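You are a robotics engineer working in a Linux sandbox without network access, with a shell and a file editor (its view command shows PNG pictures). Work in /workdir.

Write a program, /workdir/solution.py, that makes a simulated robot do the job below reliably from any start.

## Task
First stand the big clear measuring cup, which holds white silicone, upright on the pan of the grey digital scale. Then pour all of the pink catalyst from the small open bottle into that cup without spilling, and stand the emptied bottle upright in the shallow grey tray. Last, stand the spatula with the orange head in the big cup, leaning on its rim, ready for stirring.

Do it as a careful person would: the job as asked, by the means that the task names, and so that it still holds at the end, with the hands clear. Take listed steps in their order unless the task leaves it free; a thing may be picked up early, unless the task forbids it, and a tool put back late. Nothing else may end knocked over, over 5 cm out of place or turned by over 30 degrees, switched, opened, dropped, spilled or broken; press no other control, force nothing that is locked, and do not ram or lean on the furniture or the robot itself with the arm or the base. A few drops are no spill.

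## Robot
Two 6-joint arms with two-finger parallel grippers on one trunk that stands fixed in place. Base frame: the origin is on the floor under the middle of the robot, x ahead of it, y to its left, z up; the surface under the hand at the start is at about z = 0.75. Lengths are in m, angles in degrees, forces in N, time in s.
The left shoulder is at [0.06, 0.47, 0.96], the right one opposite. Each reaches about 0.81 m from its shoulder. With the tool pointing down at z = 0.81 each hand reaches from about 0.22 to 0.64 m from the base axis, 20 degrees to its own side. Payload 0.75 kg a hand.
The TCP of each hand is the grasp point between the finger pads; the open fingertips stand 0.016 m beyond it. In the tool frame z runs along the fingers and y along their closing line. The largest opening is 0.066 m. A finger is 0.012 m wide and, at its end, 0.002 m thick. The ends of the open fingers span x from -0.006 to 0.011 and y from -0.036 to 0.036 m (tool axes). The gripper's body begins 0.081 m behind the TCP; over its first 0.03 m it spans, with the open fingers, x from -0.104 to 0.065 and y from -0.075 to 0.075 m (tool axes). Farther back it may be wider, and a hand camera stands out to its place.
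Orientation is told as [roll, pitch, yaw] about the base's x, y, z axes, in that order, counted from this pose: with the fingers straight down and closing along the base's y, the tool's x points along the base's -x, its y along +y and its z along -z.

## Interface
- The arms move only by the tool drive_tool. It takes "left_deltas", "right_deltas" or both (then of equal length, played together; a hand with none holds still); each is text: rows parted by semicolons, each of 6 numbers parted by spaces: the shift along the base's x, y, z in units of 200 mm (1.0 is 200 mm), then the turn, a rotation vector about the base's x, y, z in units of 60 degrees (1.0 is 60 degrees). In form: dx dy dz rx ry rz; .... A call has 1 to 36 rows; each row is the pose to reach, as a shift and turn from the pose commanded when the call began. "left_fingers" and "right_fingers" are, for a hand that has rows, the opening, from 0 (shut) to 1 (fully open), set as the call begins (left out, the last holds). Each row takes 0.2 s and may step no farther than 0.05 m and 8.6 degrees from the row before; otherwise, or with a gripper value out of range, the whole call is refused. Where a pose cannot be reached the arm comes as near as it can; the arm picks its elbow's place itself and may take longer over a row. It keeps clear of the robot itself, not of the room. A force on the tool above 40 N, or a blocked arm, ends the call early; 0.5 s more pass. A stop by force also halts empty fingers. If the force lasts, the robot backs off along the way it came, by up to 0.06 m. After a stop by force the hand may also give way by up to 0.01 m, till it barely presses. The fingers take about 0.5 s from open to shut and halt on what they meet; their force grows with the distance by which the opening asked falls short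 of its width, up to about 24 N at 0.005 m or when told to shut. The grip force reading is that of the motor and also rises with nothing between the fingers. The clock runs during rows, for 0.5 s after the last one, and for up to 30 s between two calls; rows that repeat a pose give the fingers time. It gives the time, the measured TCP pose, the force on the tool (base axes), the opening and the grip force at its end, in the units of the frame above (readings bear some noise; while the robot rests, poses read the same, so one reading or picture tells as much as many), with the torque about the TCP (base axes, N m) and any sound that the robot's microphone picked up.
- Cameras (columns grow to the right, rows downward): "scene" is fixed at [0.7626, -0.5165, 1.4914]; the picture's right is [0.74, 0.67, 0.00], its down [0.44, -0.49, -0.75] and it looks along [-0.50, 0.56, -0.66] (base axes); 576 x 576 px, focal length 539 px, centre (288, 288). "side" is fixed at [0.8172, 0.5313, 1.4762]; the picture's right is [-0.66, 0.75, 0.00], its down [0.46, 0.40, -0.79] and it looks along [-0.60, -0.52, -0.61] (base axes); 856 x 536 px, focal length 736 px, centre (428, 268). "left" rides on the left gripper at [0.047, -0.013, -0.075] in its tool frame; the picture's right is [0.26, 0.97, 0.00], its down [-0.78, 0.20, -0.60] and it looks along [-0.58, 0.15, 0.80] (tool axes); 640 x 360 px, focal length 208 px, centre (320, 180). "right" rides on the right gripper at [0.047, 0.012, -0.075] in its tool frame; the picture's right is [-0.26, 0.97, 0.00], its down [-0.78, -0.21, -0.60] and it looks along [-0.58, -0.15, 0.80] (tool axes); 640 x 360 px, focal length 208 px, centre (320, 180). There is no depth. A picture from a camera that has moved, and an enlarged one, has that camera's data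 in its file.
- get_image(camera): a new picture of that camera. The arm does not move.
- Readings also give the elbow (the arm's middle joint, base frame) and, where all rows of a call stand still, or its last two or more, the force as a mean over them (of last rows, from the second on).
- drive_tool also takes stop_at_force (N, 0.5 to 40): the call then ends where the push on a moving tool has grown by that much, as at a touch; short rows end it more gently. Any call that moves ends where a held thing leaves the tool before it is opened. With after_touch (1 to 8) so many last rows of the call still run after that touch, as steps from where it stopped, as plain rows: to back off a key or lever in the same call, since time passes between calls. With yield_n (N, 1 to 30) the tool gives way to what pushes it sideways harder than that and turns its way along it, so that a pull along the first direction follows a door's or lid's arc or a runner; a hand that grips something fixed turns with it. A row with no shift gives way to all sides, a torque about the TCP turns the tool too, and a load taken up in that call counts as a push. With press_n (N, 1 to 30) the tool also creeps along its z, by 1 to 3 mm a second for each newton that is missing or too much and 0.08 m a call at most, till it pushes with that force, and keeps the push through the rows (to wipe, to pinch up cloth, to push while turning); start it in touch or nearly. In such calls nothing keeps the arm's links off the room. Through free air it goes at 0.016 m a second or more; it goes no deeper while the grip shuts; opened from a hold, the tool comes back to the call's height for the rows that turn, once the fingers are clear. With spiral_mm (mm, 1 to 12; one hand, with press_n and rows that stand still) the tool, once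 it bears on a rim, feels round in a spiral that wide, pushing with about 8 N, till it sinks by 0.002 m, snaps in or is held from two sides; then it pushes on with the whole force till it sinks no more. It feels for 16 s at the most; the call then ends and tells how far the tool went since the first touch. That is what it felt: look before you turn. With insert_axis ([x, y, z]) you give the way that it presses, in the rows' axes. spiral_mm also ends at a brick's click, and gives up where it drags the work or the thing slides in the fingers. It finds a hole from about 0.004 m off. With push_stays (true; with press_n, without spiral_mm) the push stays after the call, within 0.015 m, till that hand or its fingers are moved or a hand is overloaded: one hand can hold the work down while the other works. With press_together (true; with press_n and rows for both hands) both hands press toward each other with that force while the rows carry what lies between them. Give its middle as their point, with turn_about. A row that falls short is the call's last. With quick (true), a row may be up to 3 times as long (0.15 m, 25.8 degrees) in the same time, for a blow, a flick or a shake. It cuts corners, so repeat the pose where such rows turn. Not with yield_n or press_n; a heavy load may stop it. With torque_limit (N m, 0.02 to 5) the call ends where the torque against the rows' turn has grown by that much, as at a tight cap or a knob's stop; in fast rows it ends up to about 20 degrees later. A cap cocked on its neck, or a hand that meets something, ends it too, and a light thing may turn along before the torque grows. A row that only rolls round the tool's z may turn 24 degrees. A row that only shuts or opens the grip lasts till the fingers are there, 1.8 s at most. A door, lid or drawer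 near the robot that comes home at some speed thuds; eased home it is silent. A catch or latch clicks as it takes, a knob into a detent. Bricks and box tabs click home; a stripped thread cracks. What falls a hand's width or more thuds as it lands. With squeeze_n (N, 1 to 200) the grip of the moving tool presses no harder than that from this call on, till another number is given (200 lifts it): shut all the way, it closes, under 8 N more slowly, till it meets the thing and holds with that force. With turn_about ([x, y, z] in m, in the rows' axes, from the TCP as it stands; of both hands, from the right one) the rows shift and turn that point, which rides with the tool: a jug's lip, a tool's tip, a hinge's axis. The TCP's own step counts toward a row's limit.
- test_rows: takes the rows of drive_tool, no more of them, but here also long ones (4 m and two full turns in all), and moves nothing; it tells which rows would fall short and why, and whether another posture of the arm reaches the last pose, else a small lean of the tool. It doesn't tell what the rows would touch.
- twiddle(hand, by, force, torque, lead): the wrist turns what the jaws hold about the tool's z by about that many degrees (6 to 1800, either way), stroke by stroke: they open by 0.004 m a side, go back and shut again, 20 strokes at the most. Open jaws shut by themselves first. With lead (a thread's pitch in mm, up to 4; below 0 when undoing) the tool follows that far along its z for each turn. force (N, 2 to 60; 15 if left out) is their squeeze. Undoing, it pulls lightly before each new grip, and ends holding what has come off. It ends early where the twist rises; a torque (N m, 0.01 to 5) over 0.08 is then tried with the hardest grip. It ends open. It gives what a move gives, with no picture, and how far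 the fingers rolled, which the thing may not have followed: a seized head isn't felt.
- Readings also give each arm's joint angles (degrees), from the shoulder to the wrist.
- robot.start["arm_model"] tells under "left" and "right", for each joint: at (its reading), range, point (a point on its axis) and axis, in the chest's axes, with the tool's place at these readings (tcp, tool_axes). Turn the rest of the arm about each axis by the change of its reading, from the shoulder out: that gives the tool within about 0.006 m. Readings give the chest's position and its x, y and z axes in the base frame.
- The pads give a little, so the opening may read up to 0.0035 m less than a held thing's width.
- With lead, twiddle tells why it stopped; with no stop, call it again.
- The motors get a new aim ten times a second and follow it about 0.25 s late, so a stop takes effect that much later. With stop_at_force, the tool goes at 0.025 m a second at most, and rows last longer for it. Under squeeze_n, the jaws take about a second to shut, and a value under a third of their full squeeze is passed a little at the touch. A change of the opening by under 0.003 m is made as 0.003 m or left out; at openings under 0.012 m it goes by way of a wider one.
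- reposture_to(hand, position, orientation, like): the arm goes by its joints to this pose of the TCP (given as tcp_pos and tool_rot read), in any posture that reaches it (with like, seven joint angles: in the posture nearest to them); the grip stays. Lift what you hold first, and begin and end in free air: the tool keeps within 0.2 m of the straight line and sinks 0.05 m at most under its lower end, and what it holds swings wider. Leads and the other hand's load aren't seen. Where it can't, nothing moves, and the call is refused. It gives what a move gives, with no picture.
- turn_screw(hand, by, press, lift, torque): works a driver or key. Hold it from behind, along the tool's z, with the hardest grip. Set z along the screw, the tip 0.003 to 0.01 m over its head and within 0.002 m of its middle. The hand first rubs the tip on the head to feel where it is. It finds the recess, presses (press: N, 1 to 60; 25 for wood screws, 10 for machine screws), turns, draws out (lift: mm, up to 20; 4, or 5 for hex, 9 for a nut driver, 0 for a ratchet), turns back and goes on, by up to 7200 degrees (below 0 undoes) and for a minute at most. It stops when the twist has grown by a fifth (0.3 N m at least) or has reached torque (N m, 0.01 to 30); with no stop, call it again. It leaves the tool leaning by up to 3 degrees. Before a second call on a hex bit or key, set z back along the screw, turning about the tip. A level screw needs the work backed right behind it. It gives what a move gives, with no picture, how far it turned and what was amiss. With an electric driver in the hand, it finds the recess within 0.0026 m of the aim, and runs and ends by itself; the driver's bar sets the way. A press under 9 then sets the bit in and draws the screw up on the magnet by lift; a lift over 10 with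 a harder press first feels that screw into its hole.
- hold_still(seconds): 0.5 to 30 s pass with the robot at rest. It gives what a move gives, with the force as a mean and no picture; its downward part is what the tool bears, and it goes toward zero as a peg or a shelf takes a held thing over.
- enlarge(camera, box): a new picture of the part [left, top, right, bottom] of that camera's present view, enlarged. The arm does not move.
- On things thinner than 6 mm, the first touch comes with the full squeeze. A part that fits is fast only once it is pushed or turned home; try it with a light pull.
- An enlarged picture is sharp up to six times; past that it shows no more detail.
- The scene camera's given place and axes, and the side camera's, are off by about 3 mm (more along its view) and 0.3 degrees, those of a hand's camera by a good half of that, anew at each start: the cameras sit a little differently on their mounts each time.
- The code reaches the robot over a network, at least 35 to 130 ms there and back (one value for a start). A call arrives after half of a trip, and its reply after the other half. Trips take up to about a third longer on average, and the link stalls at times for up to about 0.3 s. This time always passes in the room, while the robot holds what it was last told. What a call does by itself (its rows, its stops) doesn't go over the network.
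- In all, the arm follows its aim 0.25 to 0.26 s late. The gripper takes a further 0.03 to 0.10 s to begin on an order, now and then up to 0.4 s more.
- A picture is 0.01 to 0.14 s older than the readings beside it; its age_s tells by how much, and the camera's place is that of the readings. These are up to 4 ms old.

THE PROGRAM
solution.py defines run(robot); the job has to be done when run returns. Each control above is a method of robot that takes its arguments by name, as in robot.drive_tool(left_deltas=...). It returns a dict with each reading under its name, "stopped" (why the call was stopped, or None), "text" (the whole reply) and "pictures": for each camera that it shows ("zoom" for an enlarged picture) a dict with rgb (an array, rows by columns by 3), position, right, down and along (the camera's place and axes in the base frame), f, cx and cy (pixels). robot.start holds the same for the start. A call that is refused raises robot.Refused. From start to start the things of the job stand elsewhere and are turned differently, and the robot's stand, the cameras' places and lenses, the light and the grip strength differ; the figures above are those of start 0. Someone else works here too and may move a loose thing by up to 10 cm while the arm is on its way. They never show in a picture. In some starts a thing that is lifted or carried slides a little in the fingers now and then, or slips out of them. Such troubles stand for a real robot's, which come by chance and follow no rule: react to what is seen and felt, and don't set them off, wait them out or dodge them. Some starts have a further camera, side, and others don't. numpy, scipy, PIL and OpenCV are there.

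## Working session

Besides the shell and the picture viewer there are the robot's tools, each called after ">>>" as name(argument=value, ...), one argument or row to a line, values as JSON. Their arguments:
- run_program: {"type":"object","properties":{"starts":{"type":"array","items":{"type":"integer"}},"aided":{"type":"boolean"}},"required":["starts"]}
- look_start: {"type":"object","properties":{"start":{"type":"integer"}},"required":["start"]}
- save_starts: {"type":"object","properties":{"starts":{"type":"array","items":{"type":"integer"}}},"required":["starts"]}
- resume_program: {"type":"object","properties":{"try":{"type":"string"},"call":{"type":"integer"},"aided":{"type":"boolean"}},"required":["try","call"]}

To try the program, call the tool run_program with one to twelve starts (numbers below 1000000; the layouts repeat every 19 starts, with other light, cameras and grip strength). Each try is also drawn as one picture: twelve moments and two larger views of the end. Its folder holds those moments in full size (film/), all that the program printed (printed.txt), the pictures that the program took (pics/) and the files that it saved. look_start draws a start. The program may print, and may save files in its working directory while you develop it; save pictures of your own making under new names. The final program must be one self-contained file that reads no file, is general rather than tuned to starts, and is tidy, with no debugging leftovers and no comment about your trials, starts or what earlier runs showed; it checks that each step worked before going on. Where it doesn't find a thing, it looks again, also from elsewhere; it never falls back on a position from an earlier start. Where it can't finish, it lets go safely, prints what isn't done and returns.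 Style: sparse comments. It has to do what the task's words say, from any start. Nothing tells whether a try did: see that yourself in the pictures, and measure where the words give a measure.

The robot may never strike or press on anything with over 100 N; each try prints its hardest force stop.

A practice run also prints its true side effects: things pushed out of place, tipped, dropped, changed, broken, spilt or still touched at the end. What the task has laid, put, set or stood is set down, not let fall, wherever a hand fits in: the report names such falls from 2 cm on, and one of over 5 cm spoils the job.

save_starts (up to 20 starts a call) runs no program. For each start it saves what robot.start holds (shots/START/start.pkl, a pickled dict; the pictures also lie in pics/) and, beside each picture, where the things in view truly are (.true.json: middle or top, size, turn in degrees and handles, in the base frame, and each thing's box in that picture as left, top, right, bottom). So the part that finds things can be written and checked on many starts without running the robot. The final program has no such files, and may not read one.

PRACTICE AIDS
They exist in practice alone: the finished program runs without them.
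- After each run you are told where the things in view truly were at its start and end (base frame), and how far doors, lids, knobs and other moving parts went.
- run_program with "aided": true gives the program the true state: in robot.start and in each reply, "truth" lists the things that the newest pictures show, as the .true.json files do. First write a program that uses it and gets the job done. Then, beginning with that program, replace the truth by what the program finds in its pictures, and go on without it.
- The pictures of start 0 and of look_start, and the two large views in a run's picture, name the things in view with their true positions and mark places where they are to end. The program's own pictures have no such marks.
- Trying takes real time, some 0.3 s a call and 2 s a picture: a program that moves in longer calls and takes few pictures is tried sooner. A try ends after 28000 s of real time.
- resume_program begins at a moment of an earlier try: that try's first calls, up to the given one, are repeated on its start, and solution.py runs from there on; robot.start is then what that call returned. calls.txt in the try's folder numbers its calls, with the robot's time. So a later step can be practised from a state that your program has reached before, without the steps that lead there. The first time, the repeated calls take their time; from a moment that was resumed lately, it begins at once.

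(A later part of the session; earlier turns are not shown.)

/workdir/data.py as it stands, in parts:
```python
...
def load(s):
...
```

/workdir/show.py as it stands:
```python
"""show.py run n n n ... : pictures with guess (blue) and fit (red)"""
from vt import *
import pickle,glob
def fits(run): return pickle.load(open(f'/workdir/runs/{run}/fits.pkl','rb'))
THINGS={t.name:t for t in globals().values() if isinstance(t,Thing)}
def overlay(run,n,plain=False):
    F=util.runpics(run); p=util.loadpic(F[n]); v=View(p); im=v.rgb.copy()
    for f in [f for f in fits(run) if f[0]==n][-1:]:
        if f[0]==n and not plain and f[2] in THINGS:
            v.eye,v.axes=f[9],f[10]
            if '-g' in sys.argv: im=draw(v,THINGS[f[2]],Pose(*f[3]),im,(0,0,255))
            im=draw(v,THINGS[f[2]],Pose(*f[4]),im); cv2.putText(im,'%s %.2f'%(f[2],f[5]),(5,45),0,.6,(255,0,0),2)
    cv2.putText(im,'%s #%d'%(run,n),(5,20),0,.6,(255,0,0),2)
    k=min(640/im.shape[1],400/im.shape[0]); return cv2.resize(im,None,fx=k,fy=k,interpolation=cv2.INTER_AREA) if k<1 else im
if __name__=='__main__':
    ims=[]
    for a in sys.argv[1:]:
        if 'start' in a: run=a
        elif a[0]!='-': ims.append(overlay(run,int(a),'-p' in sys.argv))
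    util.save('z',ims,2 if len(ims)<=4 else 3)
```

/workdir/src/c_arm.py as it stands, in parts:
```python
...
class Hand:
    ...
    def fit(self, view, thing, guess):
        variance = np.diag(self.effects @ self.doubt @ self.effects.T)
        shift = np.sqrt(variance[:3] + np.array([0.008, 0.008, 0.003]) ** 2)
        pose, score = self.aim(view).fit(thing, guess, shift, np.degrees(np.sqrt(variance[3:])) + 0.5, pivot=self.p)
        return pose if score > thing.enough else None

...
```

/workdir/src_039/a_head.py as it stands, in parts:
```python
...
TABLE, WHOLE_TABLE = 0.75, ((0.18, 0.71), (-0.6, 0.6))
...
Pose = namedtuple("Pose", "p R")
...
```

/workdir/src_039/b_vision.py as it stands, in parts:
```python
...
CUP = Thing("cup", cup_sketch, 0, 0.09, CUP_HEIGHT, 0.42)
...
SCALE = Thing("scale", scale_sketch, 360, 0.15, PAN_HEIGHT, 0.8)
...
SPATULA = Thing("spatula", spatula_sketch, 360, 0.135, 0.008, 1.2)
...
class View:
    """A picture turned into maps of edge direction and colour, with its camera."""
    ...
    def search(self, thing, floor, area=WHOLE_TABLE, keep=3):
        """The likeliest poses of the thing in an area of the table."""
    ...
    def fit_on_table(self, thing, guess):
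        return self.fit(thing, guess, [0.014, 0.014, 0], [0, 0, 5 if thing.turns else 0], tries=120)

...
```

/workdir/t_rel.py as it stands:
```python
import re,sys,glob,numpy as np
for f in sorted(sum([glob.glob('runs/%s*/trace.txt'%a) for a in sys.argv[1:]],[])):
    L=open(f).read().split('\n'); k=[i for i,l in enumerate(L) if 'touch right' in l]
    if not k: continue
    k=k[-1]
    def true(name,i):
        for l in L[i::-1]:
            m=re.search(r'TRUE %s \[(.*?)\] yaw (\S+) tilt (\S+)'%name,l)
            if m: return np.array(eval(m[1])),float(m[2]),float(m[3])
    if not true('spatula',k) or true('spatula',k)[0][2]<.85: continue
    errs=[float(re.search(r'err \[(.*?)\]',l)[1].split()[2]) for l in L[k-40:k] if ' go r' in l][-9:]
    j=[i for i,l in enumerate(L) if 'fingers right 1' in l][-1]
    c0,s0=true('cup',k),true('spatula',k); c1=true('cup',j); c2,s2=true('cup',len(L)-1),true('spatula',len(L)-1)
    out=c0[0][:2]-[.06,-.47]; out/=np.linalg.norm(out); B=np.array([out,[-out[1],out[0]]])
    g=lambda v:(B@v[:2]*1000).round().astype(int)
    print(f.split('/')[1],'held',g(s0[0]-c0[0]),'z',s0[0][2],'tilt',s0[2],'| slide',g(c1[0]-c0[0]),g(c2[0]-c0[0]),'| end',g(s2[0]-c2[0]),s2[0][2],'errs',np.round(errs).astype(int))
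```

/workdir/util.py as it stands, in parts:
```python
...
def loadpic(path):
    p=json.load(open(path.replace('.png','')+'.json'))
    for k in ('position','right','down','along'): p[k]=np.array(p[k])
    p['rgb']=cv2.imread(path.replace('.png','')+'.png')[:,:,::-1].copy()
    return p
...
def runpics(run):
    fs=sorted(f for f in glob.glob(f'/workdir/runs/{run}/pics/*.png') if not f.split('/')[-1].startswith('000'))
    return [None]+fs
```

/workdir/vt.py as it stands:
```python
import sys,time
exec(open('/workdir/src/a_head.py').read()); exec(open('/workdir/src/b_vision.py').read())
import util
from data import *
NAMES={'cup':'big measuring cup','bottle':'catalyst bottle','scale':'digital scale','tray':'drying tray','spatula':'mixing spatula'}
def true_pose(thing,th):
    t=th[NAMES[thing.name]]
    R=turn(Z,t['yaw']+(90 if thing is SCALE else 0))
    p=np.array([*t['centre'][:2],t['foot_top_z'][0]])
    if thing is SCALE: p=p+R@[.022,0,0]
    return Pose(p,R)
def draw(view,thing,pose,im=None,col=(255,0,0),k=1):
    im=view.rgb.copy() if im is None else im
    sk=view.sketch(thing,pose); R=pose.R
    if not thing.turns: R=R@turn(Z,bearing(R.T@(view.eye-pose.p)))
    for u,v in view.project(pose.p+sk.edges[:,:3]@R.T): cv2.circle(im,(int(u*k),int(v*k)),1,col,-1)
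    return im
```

```bash
cd /workdir && cat > t_spat.py <<'P'
from vt import *
import pickle,glob
np.set_printoptions(suppress=True,precision=0,linewidth=220)
cases=[]
for d in sorted(glob.glob('runs/03[578]*')):
    run=d.split('/')[1]; F=pickle.load(open(d+'/fits.pkl','rb')); TT=pickle.load(open(d+'/track.pkl','rb')); T=[t for t in TT if t[1] in('get_image','enlarge')]
    row=[]
    for f in [f for f in F if f[2]=='spatula' and f[1]=='right' and abs(f[9][2])<.2][-4:]:
        p,R,_=T[f[0]-1][3][1]; t=R.T@(np.array(f[8]['spatula']['centre'])-p)
        c=f[4][0]+f[4][1][:,2]*.004
        row.append('%s %s %.1f'%((t*1000).round()[[0,2]],((c-t)*1000).round(),f[5]))
        cases.append((run,f,t))
    print(run,' | '.join(row))
pickle.dump(cases,open('my/spat.pkl','wb'))
P
python t_spat.py; python show.py 038_start88 $(python - <<'P'
import pickle
print(*[c[1][0] for c in pickle.load(open('/workdir/my/spat.pkl','rb')) if c[0]=='038_start88'][-2:])
P
) 039_start95 77 79
```

```text
035_start60 [-52.  13.] [-5. -2.  1.] 2.2 | [-52.  12.] [-5. -1.  1.] 2.2 | [-58.  14.] [ 3. -4.  6.] 2.1 | [-57.  13.] [ 2. -6.  7.] 2.2
035_start69 [-56.  16.] [-1. -2.  1.] 2.0 | [-56.  17.] [-1. -2. -0.] 2.0 | [-59.  18.] [ 0. -1.  1.] 2.1 | [-55.  19.] [ 4. -0. -1.] 2.1
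035_start70 [-55.  11.] [-8.  4.  1.] 2.3 | [-55.  10.] [-9.  3.  3.] 2.1 | [-51.   6.] [-9. -4. 11.] 2.0 | [-47.   6.] [-14.  -7.  13.] 1.9
035_start71 [-57.  12.] [ 4.  5. -6.] 2.2 | [-56.  12.] [ 3.  6. -6.] 2.2 | [-51.  21.] [-6.  0. -4.] 2.1 | [-53.  19.] [-12.  -1.   1.] 2.0
035_start72 [-59.  11.] [ 3. -6. -2.] 2.2 | [-59.  10.] [ 4. -6. -3.] 2.2 | [-54.  14.] [-1.  3. -1.] 2.0 | [-53.  14.] [-2.  5. -1.] 2.1
035_start73 [-54.  13.] [-0. -3. -2.] 2.3 | [-54.  13.] [-0. -1. -3.] 2.3 | [-56.  13.] [ 1.  1. -1.] 2.3 | [-56.  13.] [ 1. -0. -2.] 1.9
035_start74 [-56.  12.] [ 2. -3. -2.] 2.1 | [-56.  11.] [ 2. -4. -2.] 2.1 | [-58.  12.] [ 3.  6. -0.] 2.1 | [-58.  11.] [3. 9. 1.] 2.0
035_start75 [-50.  12.] [-3.  3. -1.] 2.3 | [-51.  13.] [-10.   4.   4.] 2.3 | [-51.  19.] [-11.   0.   2.] 2.3 | [-52.  19.] [-20.   1.   9.] 2.0
037_start76 [-49.  14.] [-8. -0.  1.] 2.2 | [-49.  14.] [-10.  -1.   2.] 2.2 | [-51.  14.] [-7. -5.  3.] 2.2 | [-48.  14.] [-12.  -5.   7.] 2.1
037_start81 [-57.   2.] [ 5. -4. -2.] 2.0 | [-58.   3.] [ 6. -3. -2.] 2.2 | [-58.   1.] [6. 0. 4.] 2.2 | [-56.   0.] [4. 1. 2.] 2.0
037_start83 [-58.  11.] [ 3. -1.  5.] 2.1 | [-58.  12.] [ 4. -0.  3.] 2.2 | [-60.  12.] [-6. -3.  9.] 2.0 | [-57.  11.] [-16.  -3.  13.] 1.8
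037_start84 
037_start85 [-52.  14.] [-14.  -2.   7.] 2.0 | [-53.  15.] [-16.  -2.   9.] 2.0 | [-59.  15.] [-11.  -3.   9.] 2.0 | [-60.  15.] [-7. -3.  7.] 2.0
037_start86 [-52.  11.] [-8.  4.  2.] 2.2 | [-52.  12.] [-15.   2.   8.] 2.1 | [-53.  12.] [-17.   0.  10.] 2.0 | [-52.  12.] [-16.   2.   8.] 1.9
038_start81 [-61.  12.] [-3. -4.  3.] 2.2 | [-61.  14.] [-4. -5.  3.] 2.1 | [-61.   9.] [-7. -0. 11.] 2.0 | [-59.   9.] [-9. -1. 10.] 2.1
038_start84 [-53.  15.] [-3. -5. -4.] 2.2 | [-53.  15.] [-4. -6. -3.] 2.1 | [-54.  17.] [-9.  0.  0.] 2.0 | [-57.  16.] [-6.  1.  0.] 1.9
038_start87 [-57.  12.] [ 1.  5. -0.] 2.2 | [-57.  12.] [ 1.  4. -1.] 2.3 | [-58.  13.] [ 1.  0. -0.] 2.4 | [-57.  13.] [-0.  1. -0.] 2.1
038_start88 [-50.  15.] [-3.  3.  2.] 2.1 | [-50.  16.] [-4.  4.  3.] 2.1 | [-47.  20.] [-13.   4.   8.] 2.1 | [-43.  20.] [-20.   4.  12.] 1.7
038_start89 [-52.  12.] [-2. -1. -2.] 2.4 | [-52.  12.] [-1. -1. -1.] 2.4 | [-50.   9.] [-0.  0. 10.] 2.1 | [-49.   8.] [-10.   0.  13.] 1.6
038_start90 [-59.  13.] [ 7.  2. -3.] 2.3 | [-59.  13.] [ 6.  1. -3.] 2.3 | [-55.  16.] [-0.  3.  1.] 2.2 | [-57.  15.] [-2.  5.  4.] 1.8
038_start91 [-59.   9.] [ 3. -1.  0.] 2.0 | [-59.   9.] [ 3. -1. -0.] 2.1 | [-56.  12.] [ 0.  2. -1.] 2.1 | [-56.  12.] [0. 2. 1.] 2.1
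038_start92 [-51.  13.] [-2. -1. -6.] 2.3 | [-51.  14.] [-3. -0. -5.] 2.3 | [-55.  12.] [ 2.  4. -4.] 2.3 | [-55.  12.] [-8.  5. -0.] 1.9
```

View /workdir/my/z.png

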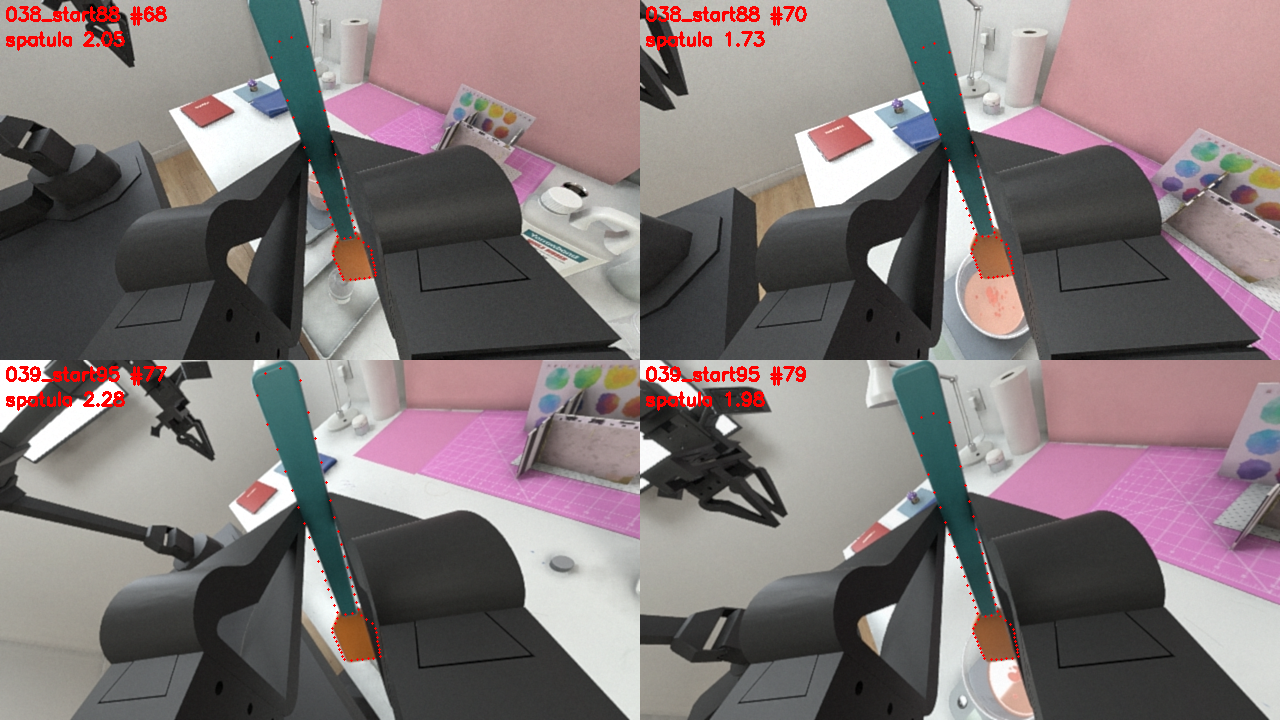

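```bash
cd /workdir && cat > t_spat2.py <<'P'
from vt import *
import pickle,glob,itertools
np.set_printoptions(suppress=True,precision=1,linewidth=220)
cases=pickle.load(open('my/spat.pkl','rb'))
variants={'old':[.012,.002,.01],'z2':[.012,.002,.002],'z.5':[.012,.002,.0005],'z.5y1':[.012,.001,.0005]}
res={k:[] for k in variants}
for run,cs in itertools.groupby(cases,lambda c:c[0]):
    cs=list(cs); pics=util.runpics(run)
    F=[f for f in pickle.load(open('runs/%s/fits.pkl'%run,'rb')) if f[2]=='spatula' and f[1]=='right' and abs(f[9][2])<.2 and f[0]<=cs[0][1][0]]
    first=[f for f in F if abs(f[3][1][2,0])<1e-6][-1]
    g={k:Pose(*first[3]) for k in variants}
    for _,f,t in cs:
        v=View(util.loadpic(pics[f[0]])); v.eye,v.axes=f[9],f[10]
        for k,s in variants.items():
            g[k],sc=v.fit(SPATULA,g[k],s,[2,7,2],pivot=np.zeros(3))
    line=[]
    for k in variants:
        e=(g[k].p+g[k].R[:,2]*.004-t)*1000; piv=np.degrees(np.arcsin(g[k].R[2,0])); res[k].append([*e,piv]); line.append('%s %.0f'%(e.round(),piv))
    print(run,(first[3][0]*1000).round(),' | '.join(line))
for k in res: print(k,'mean',np.mean(res[k],0),'sd',np.std(res[k],0),'max',np.abs(res[k]).max(0))
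P
python t_spat2.py; cat > t_mem.py <<'P'
from vt import *
import pickle,resource
s=pickle.load(open('shots/3/start.pkl','rb'))
print('base',resource.getrusage(0).ru_maxrss//1024)
vs=[View(s['pictures'][k]) for k in('scene','side')]; fl=lambda t,x,y: TABLE+0*x
print('views',resource.getrusage(0).ru_maxrss//1024)
for th in (SCALE,CUP):
    for g in [g for v in vs for g in v.search(th,fl)]:
        for v in vs: v.fit_on_table(th,g)
    print(th.name,resource.getrusage(0).ru_maxrss//1024,[sorted(v.blurred) for v in vs])
print([util.loadpic(p)['rgb'].shape for p in list(util.runpics('039_start95').values())[:6]] if isinstance(util.runpics('039_start95'),dict) else [util.loadpic(p)['rgb'].shape for p in util.runpics('039_start95')[1:7]])
P
python t_mem.py
```

```text
035_start60 [-55.   0.  16.] [ 2. -6.  7.] 4 | [ 2. -6.  5.] 4 | [ 1. -6.  4.] 5 | [ 1. -6.  4.] 5
035_start69 [-55.   0.  19.] [ 4. -0. -1.] 0 | [ 4. -0. -1.] 0 | [ 4.  0. -3.] 1 | [ 4.  0. -3.] 1
035_start70 [-55.   0.  16.] [-14.  -7.  13.] 1 | [-11.  -6.  10.] 2 | [-11.  -6.   9.] 2 | [-11.  -6.   9.] 2
035_start71 [-55.  -0.  15.] [-12.  -1.   1.] 1 | [-2.  0. -4.] 2 | [-2.  0. -5.] 3 | [-2.  0. -5.] 3
035_start72 [-55.   0.  16.] [-2.  5. -1.] -1 | [-2.  5. -1.] -1 | [-2.  5. -2.] -0 | [-2.  5. -2.] -0
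035_start73 [-55.   0.  17.] [ 1. -0. -2.] 1 | [ 0. -0. -0.] 1 | [ 1. -1.  0.] 0 | [ 1. -1.  0.] 0
035_start74 [-55.  -0.  15.] [3. 9. 1.] -3 | [ 3.  9. -1.] -2 | [ 3.  9. -1.] -1 | [ 3.  9. -1.] -1
035_start75 [-55.  -0.  19.] [-20.   1.   9.] 2 | [-6.  3. -1.] 3 | [-6.  3. -1.] 4 | [-6.  3. -1.] 4
037_start76 [-55.  -0.  19.] [-12.  -5.   7.] -0 | [-8. -4.  3.] 1 | [-7. -4.  2.] 1 | [-7. -4.  2.] 1
037_start81 [-55.   0.  16.] [-13.  -1.  10.] -10 | [4. 1. 3.] -9 | [4. 1. 3.] -9 | [4. 1. 3.] -9
037_start83 [-55.   0.  19.] [-16.  -3.  13.] 3 | [-8. -2.  8.] 4 | [-7. -2.  7.] 4 | [-7. -2.  7.] 4
037_start85 [-55.  -0.  21.] [-7. -3.  7.] -0 | [ 7. -2.  1.] -0 | [ 6. -2.  2.] -0 | [ 6. -2.  2.] -0
037_start86 [-55.  -0.  17.] [-16.   2.   8.] 1 | [-12.   3.   5.] 2 | [-7.  3.  3.] 2 | [-7.  3.  3.] 2
038_start81 [-55.   0.  15.] [-9. -1. 10.] 2 | [-7. -0.  7.] 3 | [-2.  0.  5.] 3 | [-2.  0.  5.] 3
038_start84 [-55.   0.  16.] [-6.  1.  0.] -0 | [ 1.  1. -4.] 0 | [ 1.  2. -4.] 0 | [ 1.  2. -4.] 0
038_start87 [-55.  -0.  18.] [-0.  1. -0.] 0 | [-0.  1. -0.] 0 | [-0.  1.  1.] -0 | [-0.  1.  1.] -0
038_start88 [-55.   0.  20.] [-20.   4.  12.] 5 | [-9.  5.  5.] 6 | [-7.  6.  2.] 6 | [-7.  6.  2.] 6
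038_start89 [-55.  -0.  20.] [-10.   0.  13.] 2 | [-9.  0. 11.] 3 | [-9.  0. 11.] 3 | [-9.  1. 11.] 3
038_start90 [-55.   0.  18.] [-2.  5.  4.] -1 | [1. 5. 0.] 0 | [ 1.  5. -0.] 1 | [ 1.  5. -0.] 1
038_start91 [-55.   0.  16.] [0. 2. 1.] -2 | [-0.  2. -0.] -1 | [-0.  2. -1.] -1 | [-0.  2. -1.] -1
038_start92 [-55.  -0.  14.] [-8.  5. -0.] 0 | [ 1.  6. -3.] -0 | [ 1.  6. -2.] -0 | [ 1.  6. -2.] -0
old mean [-7.4  0.4  5.3  0.3] sd [7.4 3.8 5.2 2.8] max [20.   8.8 13.1  9.6]
z2 mean [-2.4  1.   2.   0.9] sd [5.5 3.7 4.3 2.9] max [12.3  9.  10.8  8.8]
z.5 mean [-1.9  1.1  1.4  1.1] sd [4.7 3.7 4.  3. ] max [11.2  9.1 10.6  8.7]
z.5y1 mean [-1.9  1.1  1.4  1.1] sd [4.7 3.7 4.  3. ] max [11.2  9.1 10.5  8.6]
base 83
views 170
scale 367 [[1.0, 1.4, 2.0, 2.8, 4.0, 5.7], [1.0, 1.4, 2.0, 2.8, 4.0, 5.7]]
cup 545 [[1.0, 1.4, 2.0, 2.8, 4.0, 5.7], [1.0, 1.4, 2.0, 2.8, 4.0, 5.7]]
[(576, 576, 3), (536, 856, 3), (576, 576, 3), (536, 856, 3), (360, 640, 3), (576, 576, 3)]
```

```bash
cd /workdir && for r in 023_start39 030_start60 031_start60 032_start60 033_start60 034_start60; do echo "== $r"; grep -n -A6 "tip_at(0.07" runs/$r/solution.py | cut -d- -f2- | cut -c1-130 | grep -v "raise\|def "; done; python t_rel.py 02 031 032 033 034 2>&1 | cut -c1-130
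```

```text
== 023_start39
1031:        arm.settle(tip_at(0.07, 14, 0.005), 0.4)
        arm.settle(tip_at(0.025, 21, 0.015), 0.4)
        if arm.touch_down(tip_at(0.003, 22, 0.016), depth=0.008) > 0.04:
        arm.fingers(0.35)
        self.release()
        self.robot.hold_still(seconds=2)
== 030_start60
1031:        arm.settle(tip_at(0.07, 14, 0.005), 0.4)
        arm.settle(tip_at(0.025, 21, 0.014), 0.4)
        if arm.touch_down(tip_at(0.003, 22, 0.015), depth=0.012) > 0.04:
        self.release(1)
        self.robot.hold_still(seconds=2)
        arm.go(arm.wanted + np.r_[arm.R @ [0.08, 0, -0.03], 0, 0], 0.4)
== 031_start60
== 032_start60
== 033_start60
== 034_start60
023_start39 held [24 16] z 0.883 tilt 69.0 | slide [0 0] [27  3] | end [ 11 -23] 0.875 errs [2 3 3 4 5 5 6 8 5]
023_start42 held [ 22 -17] z 0.886 tilt 68.0 | slide [0 0] [ 23 -11] | end [ 22 -13] 0.874 errs [ 0  1  1  1  0  0  2  3 -1]
023_start46 held [23 16] z 0.882 tilt 68.0 | slide [0 0] [-8  9] | end [-26  -6] 0.874 errs [4 1 2 2 4 5 7 9 5]
023_start47 held [ 24 -12] z 0.888 tilt 68.0 | slide [0 0] [26  7] | end [24 11] 0.874 errs [-1 -1 -1  0 -1 -1  0  3 -1]
023_start48 held [  9 -20] z 0.907 tilt 75.0 | slide [0 0] [ 29 -14] | end [ 20 -18] 0.874 errs [-1 22 -2 -1  1  0  1  4 -1]
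```

```bash
cd /workdir && wc -l src/*.py && cat src/a_head.py src/b_vision.py
```

```text
   57 src/a_head.py
  368 src/b_vision.py
  282 src/c_arm.py
  398 src/d_job.py
   27 src/e1.py
   27 src/e2.py
   27 src/e3.py
   29 src/e4.py
   16 src/e5.py
   85 src/m0.py
   79 src/z_debug.py
 1395 total
"""Cup onto the scale, catalyst into the cup, bottle into the tray, spatula into the cup."""
from collections import namedtuple
from copy import copy
from functools import partial
from itertools import groupby

import cv2
import numpy as np
from scipy import ndimage
from scipy.spatial.transform import Rotation

X, Y, Z = np.eye(3)
FINGERS_DOWN = np.diag([-1.0, 1.0, -1.0])
FINGERTIP, WRIST = 0.016, 0.2
TABLE, WHOLE_TABLE = 0.75, ((0.18, 0.71), (-0.6, 0.6))

CUP_HEIGHT, CUP_RIM, CUP_FOOT, SILICONE = 0.122, 0.0475, 0.037, 0.046
BOTTLE_HEIGHT, BOTTLE_RADIUS, MOUTH_RADIUS = 0.108, 0.0225, 0.009
PAN_HEIGHT, PAN_HALF = 0.025, 0.068
TRAY_LENGTH, TRAY_WIDTH, TRAY_HEIGHT, TRAY_FLOOR = 0.18, 0.11, 0.022, 0.003
SPATULA_LENGTH, HEAD_LENGTH = 0.22, 0.08

Pose = namedtuple("Pose", "p R")


class Mishap(Exception):
    """Something went wrong that another attempt may put right."""


def turn(axis, degrees):
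    return Rotation.from_rotvec(np.radians(degrees) * np.asarray(axis, float)).as_matrix()


def unit(v):
    return v / np.linalg.norm(v)


def flat(v):
    return np.array([v[0], v[1], 0.0])


def apart(a, b):
    return np.hypot(a[0] - b[0], a[1] - b[1])


def bearing(v):
    return np.degrees(np.arctan2(v[1], v[0]))


def wrap(degrees):
    return (degrees + 180) % 360 - 180


def angle_between(a, b):
    return np.degrees(np.arccos(np.clip(unit(a) @ unit(b), -1, 1)))


# ---------------------------------------------------------------- shapes

PINK, ORANGE, TEAL, CREAM, SLATE, TINTED, RIDGE, GROOVE, HIDDEN = range(9)


class Sketch:
    """Edges and colour probes of a thing, in its own frame (origin under its middle)."""

    def __init__(self):
        self.edges, self.probes = [], []

    def curve(self, points, weight, one_sided=False):
        """A one-sided curve is seen only from the right of the way it runs."""
        points = np.asarray(points, float)
        steps = np.diff(points, axis=0)
        steps /= np.linalg.norm(steps, axis=1, keepdims=True)
        share = np.full(len(steps), weight / len(steps))
        self.edges.append(np.c_[(points[1:] + points[:-1]) / 2, steps, share, one_sided * np.cross(steps, Z)])

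    def line(self, start, end, weight, count=8):
        self.curve(np.linspace(start, end, count + 1), weight)

    def arc(self, radius, z, weight, half=180, count=48):
        self.curve(ring(radius, z, np.linspace(-half, half, count + 1)), weight)

    def colour(self, layer, points, weight):
        points = np.asarray(points, float)
        self.probes.append(np.c_[points, np.tile([layer, weight / len(points)], (len(points), 1))])

    def done(self):
        self.edges = np.vstack(self.edges).astype(np.float32)
        self.probes = np.vstack(self.probes).astype(np.float32)
        return self


def ring(radius, z, degrees=np.arange(0, 360, 45)):
    a = np.radians(degrees)
    return np.c_[radius * np.cos(a), radius * np.sin(a), np.full(len(a), z)]


def rectangle(length, width, corner, z):
    points = []
    for k, (sx, sy) in enumerate([(1, 1), (-1, 1), (-1, -1), (1, -1)]):
        middle = [sx * (length / 2 - corner), sy * (width / 2 - corner), 0]
        points += list(middle + ring(corner, z, 90 * k + np.array([0, 30, 60, 90])))
    points = np.array(points + points[:1])
    along = np.r_[0, np.cumsum(np.linalg.norm(np.diff(points, axis=0), axis=1))]
    return np.array([np.interp(np.linspace(0, along[-1], 65), along, c) for c in points.T]).T


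def patch(xs, ys, z):
    return [(x, y, z) for x in xs for y in ys]


def cup_radius(z):
    return CUP_FOOT + 0.0085 * z / CUP_HEIGHT


def outline_angle(radius, distance):
    return np.degrees(np.arccos(min(radius / max(distance, 1e-6), 1)))


def cup_sketch(distance, mixed=False):
    """Round things are sketched as seen from their +x side, this far from their axis."""
    s = Sketch()
    s.arc(CUP_RIM, CUP_HEIGHT - 0.0015, 0.6 if mixed else 0.45)
    if distance > 0.15:
        half = outline_angle(CUP_FOOT, distance)
        s.arc(CUP_FOOT, 0, 0.13, half - 10, 14)
        for side in (-half, half):
            s.line(*(ring(cup_radius(z), z, [side])[0] for z in (0.005, 0.1)), 0.06)
    layer, level = (PINK, SILICONE + 0.012) if mixed else (CREAM, SILICONE)
    if not mixed:
        s.arc(cup_radius(level) - 0.0005, level, 0.3, count=36)
    s.colour(layer, np.r_[ring(0.012, level), ring(0.028, level)], 0.3)
    s.colour(layer, ring(0.06, level, [60, 90, 120, -60, -90, -120]), -0.3)
    if mixed:
        s.colour(layer, ring(0.036, level, np.arange(0, 360, 20)), 0.15)
        s.colour(layer, ring(0.046, level, np.arange(80, 281, 20)), -0.15)
    return s.done()


def bottle_sketch(distance, filled=True):
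    s = Sketch()
    half = outline_angle(BOTTLE_RADIUS, distance)
    s.arc(BOTTLE_RADIUS - 0.0015, 0.001, 0.2, half - 10, 16)
    for z in (0.01, 0.045, 0.054):
        s.arc(BOTTLE_RADIUS, z, 0.1, half - 10, 16)
    for z in (0.01, 0.054):
        s.curve(ring(BOTTLE_RADIUS, z, np.linspace(half + 20, 340 - half, 17)), 0.02 if filled else 0.1)
    s.colour(TEAL, ring(BOTTLE_RADIUS, 0.0495, np.linspace(10 - half, half - 10, 9)), 0.15)
    s.arc(0.0125, 0.0925, 0.2, count=20)
    s.colour(GROOVE, ring(0.0113, 0.0925, np.arange(0, 360, 15)), 0.3)
    s.colour(GROOVE, np.r_[ring(0.0113, 0.086), ring(0.0113, 0.099)], -0.2)
    for side in (-half, half):
        s.line(*(ring(BOTTLE_RADIUS, z, [side])[0] for z in (0.004, 0.07)), 0.225, 14)
        s.line(*(ring(MOUTH_RADIUS, z, [side])[0] for z in (0.095, 0.107)), 0.05, 4)
    liquid = np.vstack([ring(0.019, z, [-50, 0, 50]) for z in (0.005, 0.02, 0.035)] + [ring(0.012, 0.05)])
    s.colour(PINK, liquid, 0.5 * filled)
    s.colour(PINK, patch([0], [-0.036, 0.036], 0.05) + patch([0], [-0.036, 0.036], 0.02)
             + patch([0.032], [-0.012, 0.012], 0), -0.5 * filled)
    return s.done()


def scale_sketch(_):
    """The origin is under the middle of the pan; the keys lie toward -x."""
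    s = Sketch()
    s.curve(rectangle(0.137, 0.14, 0.02, PAN_HEIGHT), 0.6)
    s.curve(rectangle(0.185, 0.145, 0.022, 0.02) - 0.022 * X, 0.3)
    for y in (-0.047, 0.047):
        s.curve(ring(0.008, 0.022, np.linspace(0, 360, 9)) + [-0.091, y, 0], 0.05)
    s.colour(SLATE, patch([-0.055, 0, 0.055], [-0.055, 0, 0.055], PAN_HEIGHT), 0.5)
    s.colour(SLATE, patch([-0.09, 0.11], [-0.02, 0.02], 0.02) + patch([0], [-0.11, 0.11], 0.02), -0.5)
    return s.done()


def tray_sketch(_):
    s = Sketch()
    rim = rectangle(TRAY_LENGTH - 0.002, TRAY_WIDTH - 0.002, 0.008, TRAY_HEIGHT)
    s.curve(rim, 0.7)
    s.curve(rectangle(TRAY_LENGTH, TRAY_WIDTH, 0.009, 0), 0.5, one_sided=True)
    s.curve(rectangle(TRAY_LENGTH - 0.005, TRAY_WIDTH - 0.005, 0.007, TRAY_FLOOR)[::-1], 0.3, one_sided=True)
    s.colour(RIDGE, rim[1:], 0.5)
    s.colour(TINTED, patch([-0.06, 0, 0.06], [-0.025, 0.025], TRAY_FLOOR), -0.5)
    return s.done()


def spatula_sketch(_):
    """The head lies toward +x."""
    s = Sketch()
    tip, neck, z = SPATULA_LENGTH / 2, SPATULA_LENGTH / 2 - HEAD_LENGTH, 0.005
    for side in (-1, 1):
        s.line([-tip, side * 0.0075, z], [neck, side * 0.0075, z], 0.22, 16)
        s.line([neck, side * 0.007, z], [neck + 0.02, side * 0.017, z], 0.06, 3)
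        s.line([neck + 0.02, side * 0.017, z], [tip, side * 0.017, z], 0.12, 8)
    s.line([tip, -0.013, z], [tip, 0.013, z], 0.12, 5)
    s.line([-tip, -0.005, z], [-tip, 0.005, z], 0.04, 2)
    s.line([neck, -0.005, z], [neck, 0.005, z], 0.04, 2)
    s.colour(ORANGE, patch(np.linspace(neck + 0.02, tip - 0.006, 5), [-0.009, 0.009], z), 0.5)
    s.colour(TEAL, patch(np.linspace(0.006 - tip, neck - 0.006, 10), [0], z), 0.5)
    return s.done()


Thing = namedtuple("Thing", "name sketch turns size height enough")
CUP = Thing("cup", cup_sketch, 0, 0.09, CUP_HEIGHT, 0.42)
MIXTURE = Thing("cup with catalyst", partial(cup_sketch, mixed=True), 0, 0.09, CUP_HEIGHT, 0.42)
BOTTLE = Thing("bottle", bottle_sketch, 0, 0.075, BOTTLE_HEIGHT, 0.68)
BARE_BOTTLE = Thing("empty bottle", partial(bottle_sketch, filled=False), 0, 0.075, BOTTLE_HEIGHT, 0.55)
SCALE = Thing("scale", scale_sketch, 360, 0.15, PAN_HEIGHT, 0.8)
COVERED_SCALE = SCALE._replace(enough=0.33)
TRAY = Thing("tray", tray_sketch, 180, 0.125, TRAY_HEIGHT, 0.65)
SPATULA = Thing("spatula", spatula_sketch, 360, 0.135, 0.008, 1.2)


# ---------------------------------------------------------------- pictures

def ramp(x, low, high):
    return np.clip((x - low) / (high - low), 0, 1)


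class View:
    """A picture turned into maps of edge direction and colour, with its camera."""

    def __init__(self, picture):
        self.eye = np.array(picture["position"], float)
        self.axes = np.array([picture[k] for k in ("right", "down", "along")], float)
        self.f, self.centre = picture["f"], np.array([picture["cx"], picture["cy"]])
        self.rgb = np.asarray(picture["rgb"])
        self.size = np.array(self.rgb.shape[1::-1])
        lab = cv2.GaussianBlur(self.white_balanced_lab(), (0, 0), 0.7)
        self.colours = self.colour_maps(lab)
        self.edges = self.edge_maps(lab) * (1 - self.colours[..., HIDDEN, None])
        self.blurred = {}

    def white_balanced_lab(self):
        rgb = self.rgb.astype(np.float32) / 255
        top, low = rgb.max(2), rgb.min(2)
        pale = (top - low < 0.2 * top) & (top < 0.99) & (top > 0.35)
        if pale.sum() > 100:
            pale &= top >= np.percentile(top[pale], 40)
            rgb = np.clip(0.8 * rgb / np.median(rgb[pale], axis=0), 0, 1)
        return cv2.cvtColor(rgb.astype(np.float32), cv2.COLOR_RGB2Lab)

    @staticmethod
    def colour_maps(lab):
        light, a, b = np.moveaxis(lab, 2, 0)
        chroma, hue = np.hypot(a, b), np.degrees(np.arctan2(b, a))

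        def near(middle, width):
            return ramp(np.abs(wrap(hue - middle)), width + 8, width)

        dark = ((light < 36) & (chroma < 8)).astype(np.uint8)
        dark = cv2.morphologyEx(dark, cv2.MORPH_OPEN, np.ones((7, 7), np.uint8))
        ridge = cv2.morphologyEx(light, cv2.MORPH_TOPHAT, np.ones((7, 7), np.uint8))
        groove = cv2.morphologyEx(light, cv2.MORPH_BLACKHAT, np.ones((13, 13), np.uint8))
        return np.dstack([
            near(30, 11) * ramp(chroma, 6, 16),
            near(57, 7) * ramp(chroma, 22, 34),
            near(-150, 14) * ramp(chroma, 4, 10),
            near(92, 30) * ramp(b, 1.5, 5) * ramp(chroma, 16, 12) * ramp(light, 55, 65),
            near(-98, 22) * ramp(chroma, 2.5, 5) * ramp(chroma, 16, 12) * ramp(light, 76, 68),
            ramp(chroma, 5, 9),
            ramp(ridge, 1.5, 6),
            ramp(groove, 6, 22) * ramp(chroma, 16, 10),
            cv2.dilate(dark, np.ones((7, 7), np.uint8)),
        ]).astype(np.float32)

    @staticmethod
    def edge_maps(lab):
        """Twice the edge's direction as a vector, whose length saturates above the grain."""
        gx = cv2.Sobel(lab, cv2.CV_32F, 1, 0, scale=0.125)
        gy = cv2.Sobel(lab, cv2.CV_32F, 0, 1, scale=0.125)
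        xx, yy, xy = (gx * gx).sum(2), (gy * gy).sum(2), (gx * gy).sum(2)
        grain = max(5 * np.percentile(xx + yy, 35), 0.3)
        return np.dstack([xx - yy, 2 * xy]) / (xx + yy + grain)[..., None]

    def project(self, points):
        q = (points - self.eye) @ self.axes.T
        return self.centre + self.f * q[..., :2] / np.maximum(q[..., 2:], 1e-3)

    def pixels(self, metres, point):
        return metres * self.f / max((point - self.eye) @ self.axes[2], 0.03)

    def sample(self, blur, points):
        """Edge and colour maps at points given in the camera's axes."""
        blur = round(2 ** (round(2 * np.log2(max(blur, 0.7))) / 2), 1)
        if blur not in self.blurred:
            self.blurred[blur] = cv2.GaussianBlur(np.dstack([self.edges, self.colours]), (0, 0), blur)
        depth = np.maximum(points[..., 2], 1e-3)
        u, v = (np.float32(self.centre[k] - 0.5 + self.f * points[..., k] / depth) for k in (0, 1))
        return cv2.remap(self.blurred[blur], u, v, cv2.INTER_LINEAR)

    def match(self, thing, ps, Rs, blur, sketch):
        """How well the thing fits the picture in each of these poses."""
        if not thing.turns:
            local = np.einsum("kji,kj->ki", Rs, self.eye - ps)
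            Rs = Rs @ Rotation.from_euler("z", np.arctan2(local[:, 1:2], local[:, :1])).as_matrix()
        M = np.float32(self.axes @ Rs).transpose(0, 2, 1)
        origin = np.float32((ps - self.eye) @ self.axes.T)[:, None]
        points, along = sketch.edges[:, :3] @ M + origin, sketch.edges[:, 3:6] @ M
        du, dv = (along[..., k] * points[..., 2] - points[..., k] * along[..., 2] for k in (0, 1))
        maps = self.sample(blur, points)
        fit = (maps[..., 0] * (dv * dv - du * du) - maps[..., 1] * 2 * du * dv) / (du * du + dv * dv + 1e-12)
        if sketch.edges[:, 7:].any():
            fit *= ((sketch.edges[:, 7:] @ M) * points).sum(2) <= 0
        maps = self.sample(blur, sketch.probes[:, :3] @ M + origin)
        colours = maps[:, np.arange(len(sketch.probes)), 2 + sketch.probes[:, 3].astype(int)]
        return fit @ sketch.edges[:, 6] * max(blur / 2, 1) ** 0.5 + colours @ sketch.probes[:, 4]

    def sketch(self, thing, pose):
        return thing.sketch(np.linalg.norm((pose.R.T @ (self.eye - pose.p))[:2]))

    def share_seen(self, thing, pose):
        edges = self.sketch(thing, pose).edges
        uv = self.project(pose.p + edges[:, :3] @ pose.R.T).astype(int)
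        inside = np.all((uv >= 0) & (uv < self.size), axis=1)
        clear = 1 - self.colours[uv[inside, 1], uv[inside, 0], HIDDEN]
        return clear @ edges[inside, 6] / edges[:, 6].sum()

    def search(self, thing, floor, area=WHOLE_TABLE, keep=3):
        """The likeliest poses of the thing in an area of the table."""
        step = 0.012 if thing.turns else 0.006
        xs, ys = np.meshgrid(*(np.arange(low, high, step) for low, high in area))
        ps = np.c_[xs.ravel(), ys.ravel(), floor(thing, xs.ravel(), ys.ravel())]
        middle = self.eye + self.axes[2] * (TABLE - self.eye[2]) / self.axes[2, 2]
        sketch, blur = thing.sketch(0.5), self.pixels(0.45 * step, middle)
        turns = [turn(Z, yaw) for yaw in np.arange(0, max(thing.turns, 1), 10)]
        scores = np.array([self.match(thing, ps, np.tile(R, (len(ps), 1, 1)), blur, sketch) for R in turns])
        best = scores.max(0).reshape(xs.shape)
        peaks = np.flatnonzero(best == ndimage.maximum_filter(best, int(0.05 / step)))
        peaks = peaks[np.argsort(-best.ravel()[peaks])[:keep]]
        return [Pose(ps[k], turns[scores[:, k].argmax()]) for k in peaks]

    def fit(self, thing, guess, shift, twist, pivot=None, tries=300):
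        """The best pose near the guess, and its score.

        shift (m) and twist (degrees) say how far off it may be along and about each base axis.
        """
        rng = np.random.default_rng(0)
        spread = np.r_[np.ones(3) * shift, np.radians(np.ones(3) * twist)]
        pivot = guess.p if pivot is None else pivot
        sketch = self.sketch(thing, guess)
        middle = guess.p + guess.R[:, 2] * thing.height / 2
        reach = spread[:3].max() + spread[3:].max() * max(np.linalg.norm(middle - pivot), 0.05)
        finest = np.clip(self.pixels(0.0006, middle), 1, 2)

        def poses(samples):
            turns = Rotation.from_rotvec(samples[:, 3:] * spread[3:]).as_matrix()
            return pivot + turns @ (guess.p - pivot) + samples[:, :3] * spread[:3], turns @ guess.R

        def scores(samples, blur):
            return self.match(thing, *poses(samples), blur, sketch) - 0.015 * (samples ** 2).sum(1)

        def narrow_down(coarsest, first):
            mean, root = np.zeros(6), np.eye(6)
            for k, blur in enumerate([*np.geomspace(coarsest, finest, 11), finest, finest, finest]):
                samples = mean + rng.standard_normal((tries if k else first, 6)) @ root.T
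                elite = samples[np.argsort(-scores(samples, blur))[:tries // 10]]
                mean = elite.mean(0)
                root = np.linalg.cholesky(1.2 * np.cov(elite.T) + 0.15 * root @ root.T + 1e-7 * np.eye(6))
            return mean

        results = np.array([narrow_down(np.clip(self.pixels(share * reach, middle), 1.5, limit), count * tries)
                            for share, limit, count in ((0.4, 11, 4), (0.2, 6, 8), (0.1, 3, 16))])
        ps, Rs = poses(results[[scores(results, finest).argmax()]])
        pose = Pose(ps[0], Rs[0])
        return pose, self.match(thing, ps, Rs, finest, sketch)[0] / max(self.share_seen(thing, pose), 0.65)

    def fit_on_table(self, thing, guess):
        return self.fit(thing, guess, [0.014, 0.014, 0], [0, 0, 5 if thing.turns else 0], tries=120)

    def share_of(self, layer, points):
        """The share of each row of points that has this colour."""
        return self.sample(1, (points - self.eye) @ self.axes.T)[..., 2 + layer].mean(1)


def take_view(robot, camera):
    return View(robot.get_image(camera=camera)["pictures"][camera])


class RoomCameras:
    def __init__(self, robot):
        self.robot = robot
        self.views = {name: View(picture) for name, picture in robot.start["pictures"].items()
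                      if name in ("scene", "side")}

    def close_up(self, name, middle, size):
        view = self.views[name]
        half = min(view.pixels(size + 0.015, middle), view.size.min() / 2)
        u, v = np.clip(view.project(middle), half, view.size - half)
        box = [int(u - half), int(v - half), int(u + half), int(v + half)]
        return View(self.robot.enlarge(camera=name, box=box)["pictures"]["zoom"])

    def close_fit(self, name, thing, guess):
        return self.close_up(name, guess.p + Z * thing.height / 2, thing.size).fit_on_table(thing, guess)

    def still_see(self, thing, pose):
        fits = (self.close_fit(name, thing, pose) for name in self.views)
        return any(score > 1.2 * thing.enough and apart(now.p, pose.p) < 0.015 for now, score in fits)

    def find(self, thing, floor, area=WHOLE_TABLE):
        """Ranks the likely places in the whole pictures, then checks the best ones enlarged."""
        self.views = {name: take_view(self.robot, name) for name in self.views}
        views, ranked = self.views.values(), []
        for guess in [guess for view in views for guess in view.search(thing, floor, area)]:
            if all(apart(guess.p, pose.p) > 0.015 for _, pose in ranked):
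                fits = sorted((view.fit_on_table(thing, guess) for view in views), key=lambda fit: -fit[1])
                ranked.append((fits[0][1] + 0.5 * sum(score for _, score in fits[1:]), fits[0][0]))
        for _, guess in sorted(ranked, key=lambda entry: -entry[0])[:2]:
            fits = [self.close_fit(name, thing, guess)
                    for name, view in self.views.items() if view.share_seen(thing, guess) > 0.35]
            poses = [pose for pose, score in sorted(fits, key=lambda fit: -fit[1]) if score > thing.enough]
            if poses:
                return Pose(np.mean([pose.p for pose in poses if apart(pose.p, poses[0].p) < 0.025], 0), poses[0].R)
        return None

    def comb(self, thing, floor):
        """Searches the table piece by piece in enlarged pictures."""
        for name in self.views:
            for middle in np.array(patch([0.32, 0.55], [-0.1, 0.15, -0.35, 0.4], TABLE + thing.height / 2)):
                view = self.close_up(name, middle, 0.17)
                for guess in view.search(thing, floor):
                    if view.fit_on_table(thing, guess)[1] > 0.8 * thing.enough:
                        pose, score = self.close_fit(name, thing, guess)
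                        if score > thing.enough:
                            return pose
        return None
```

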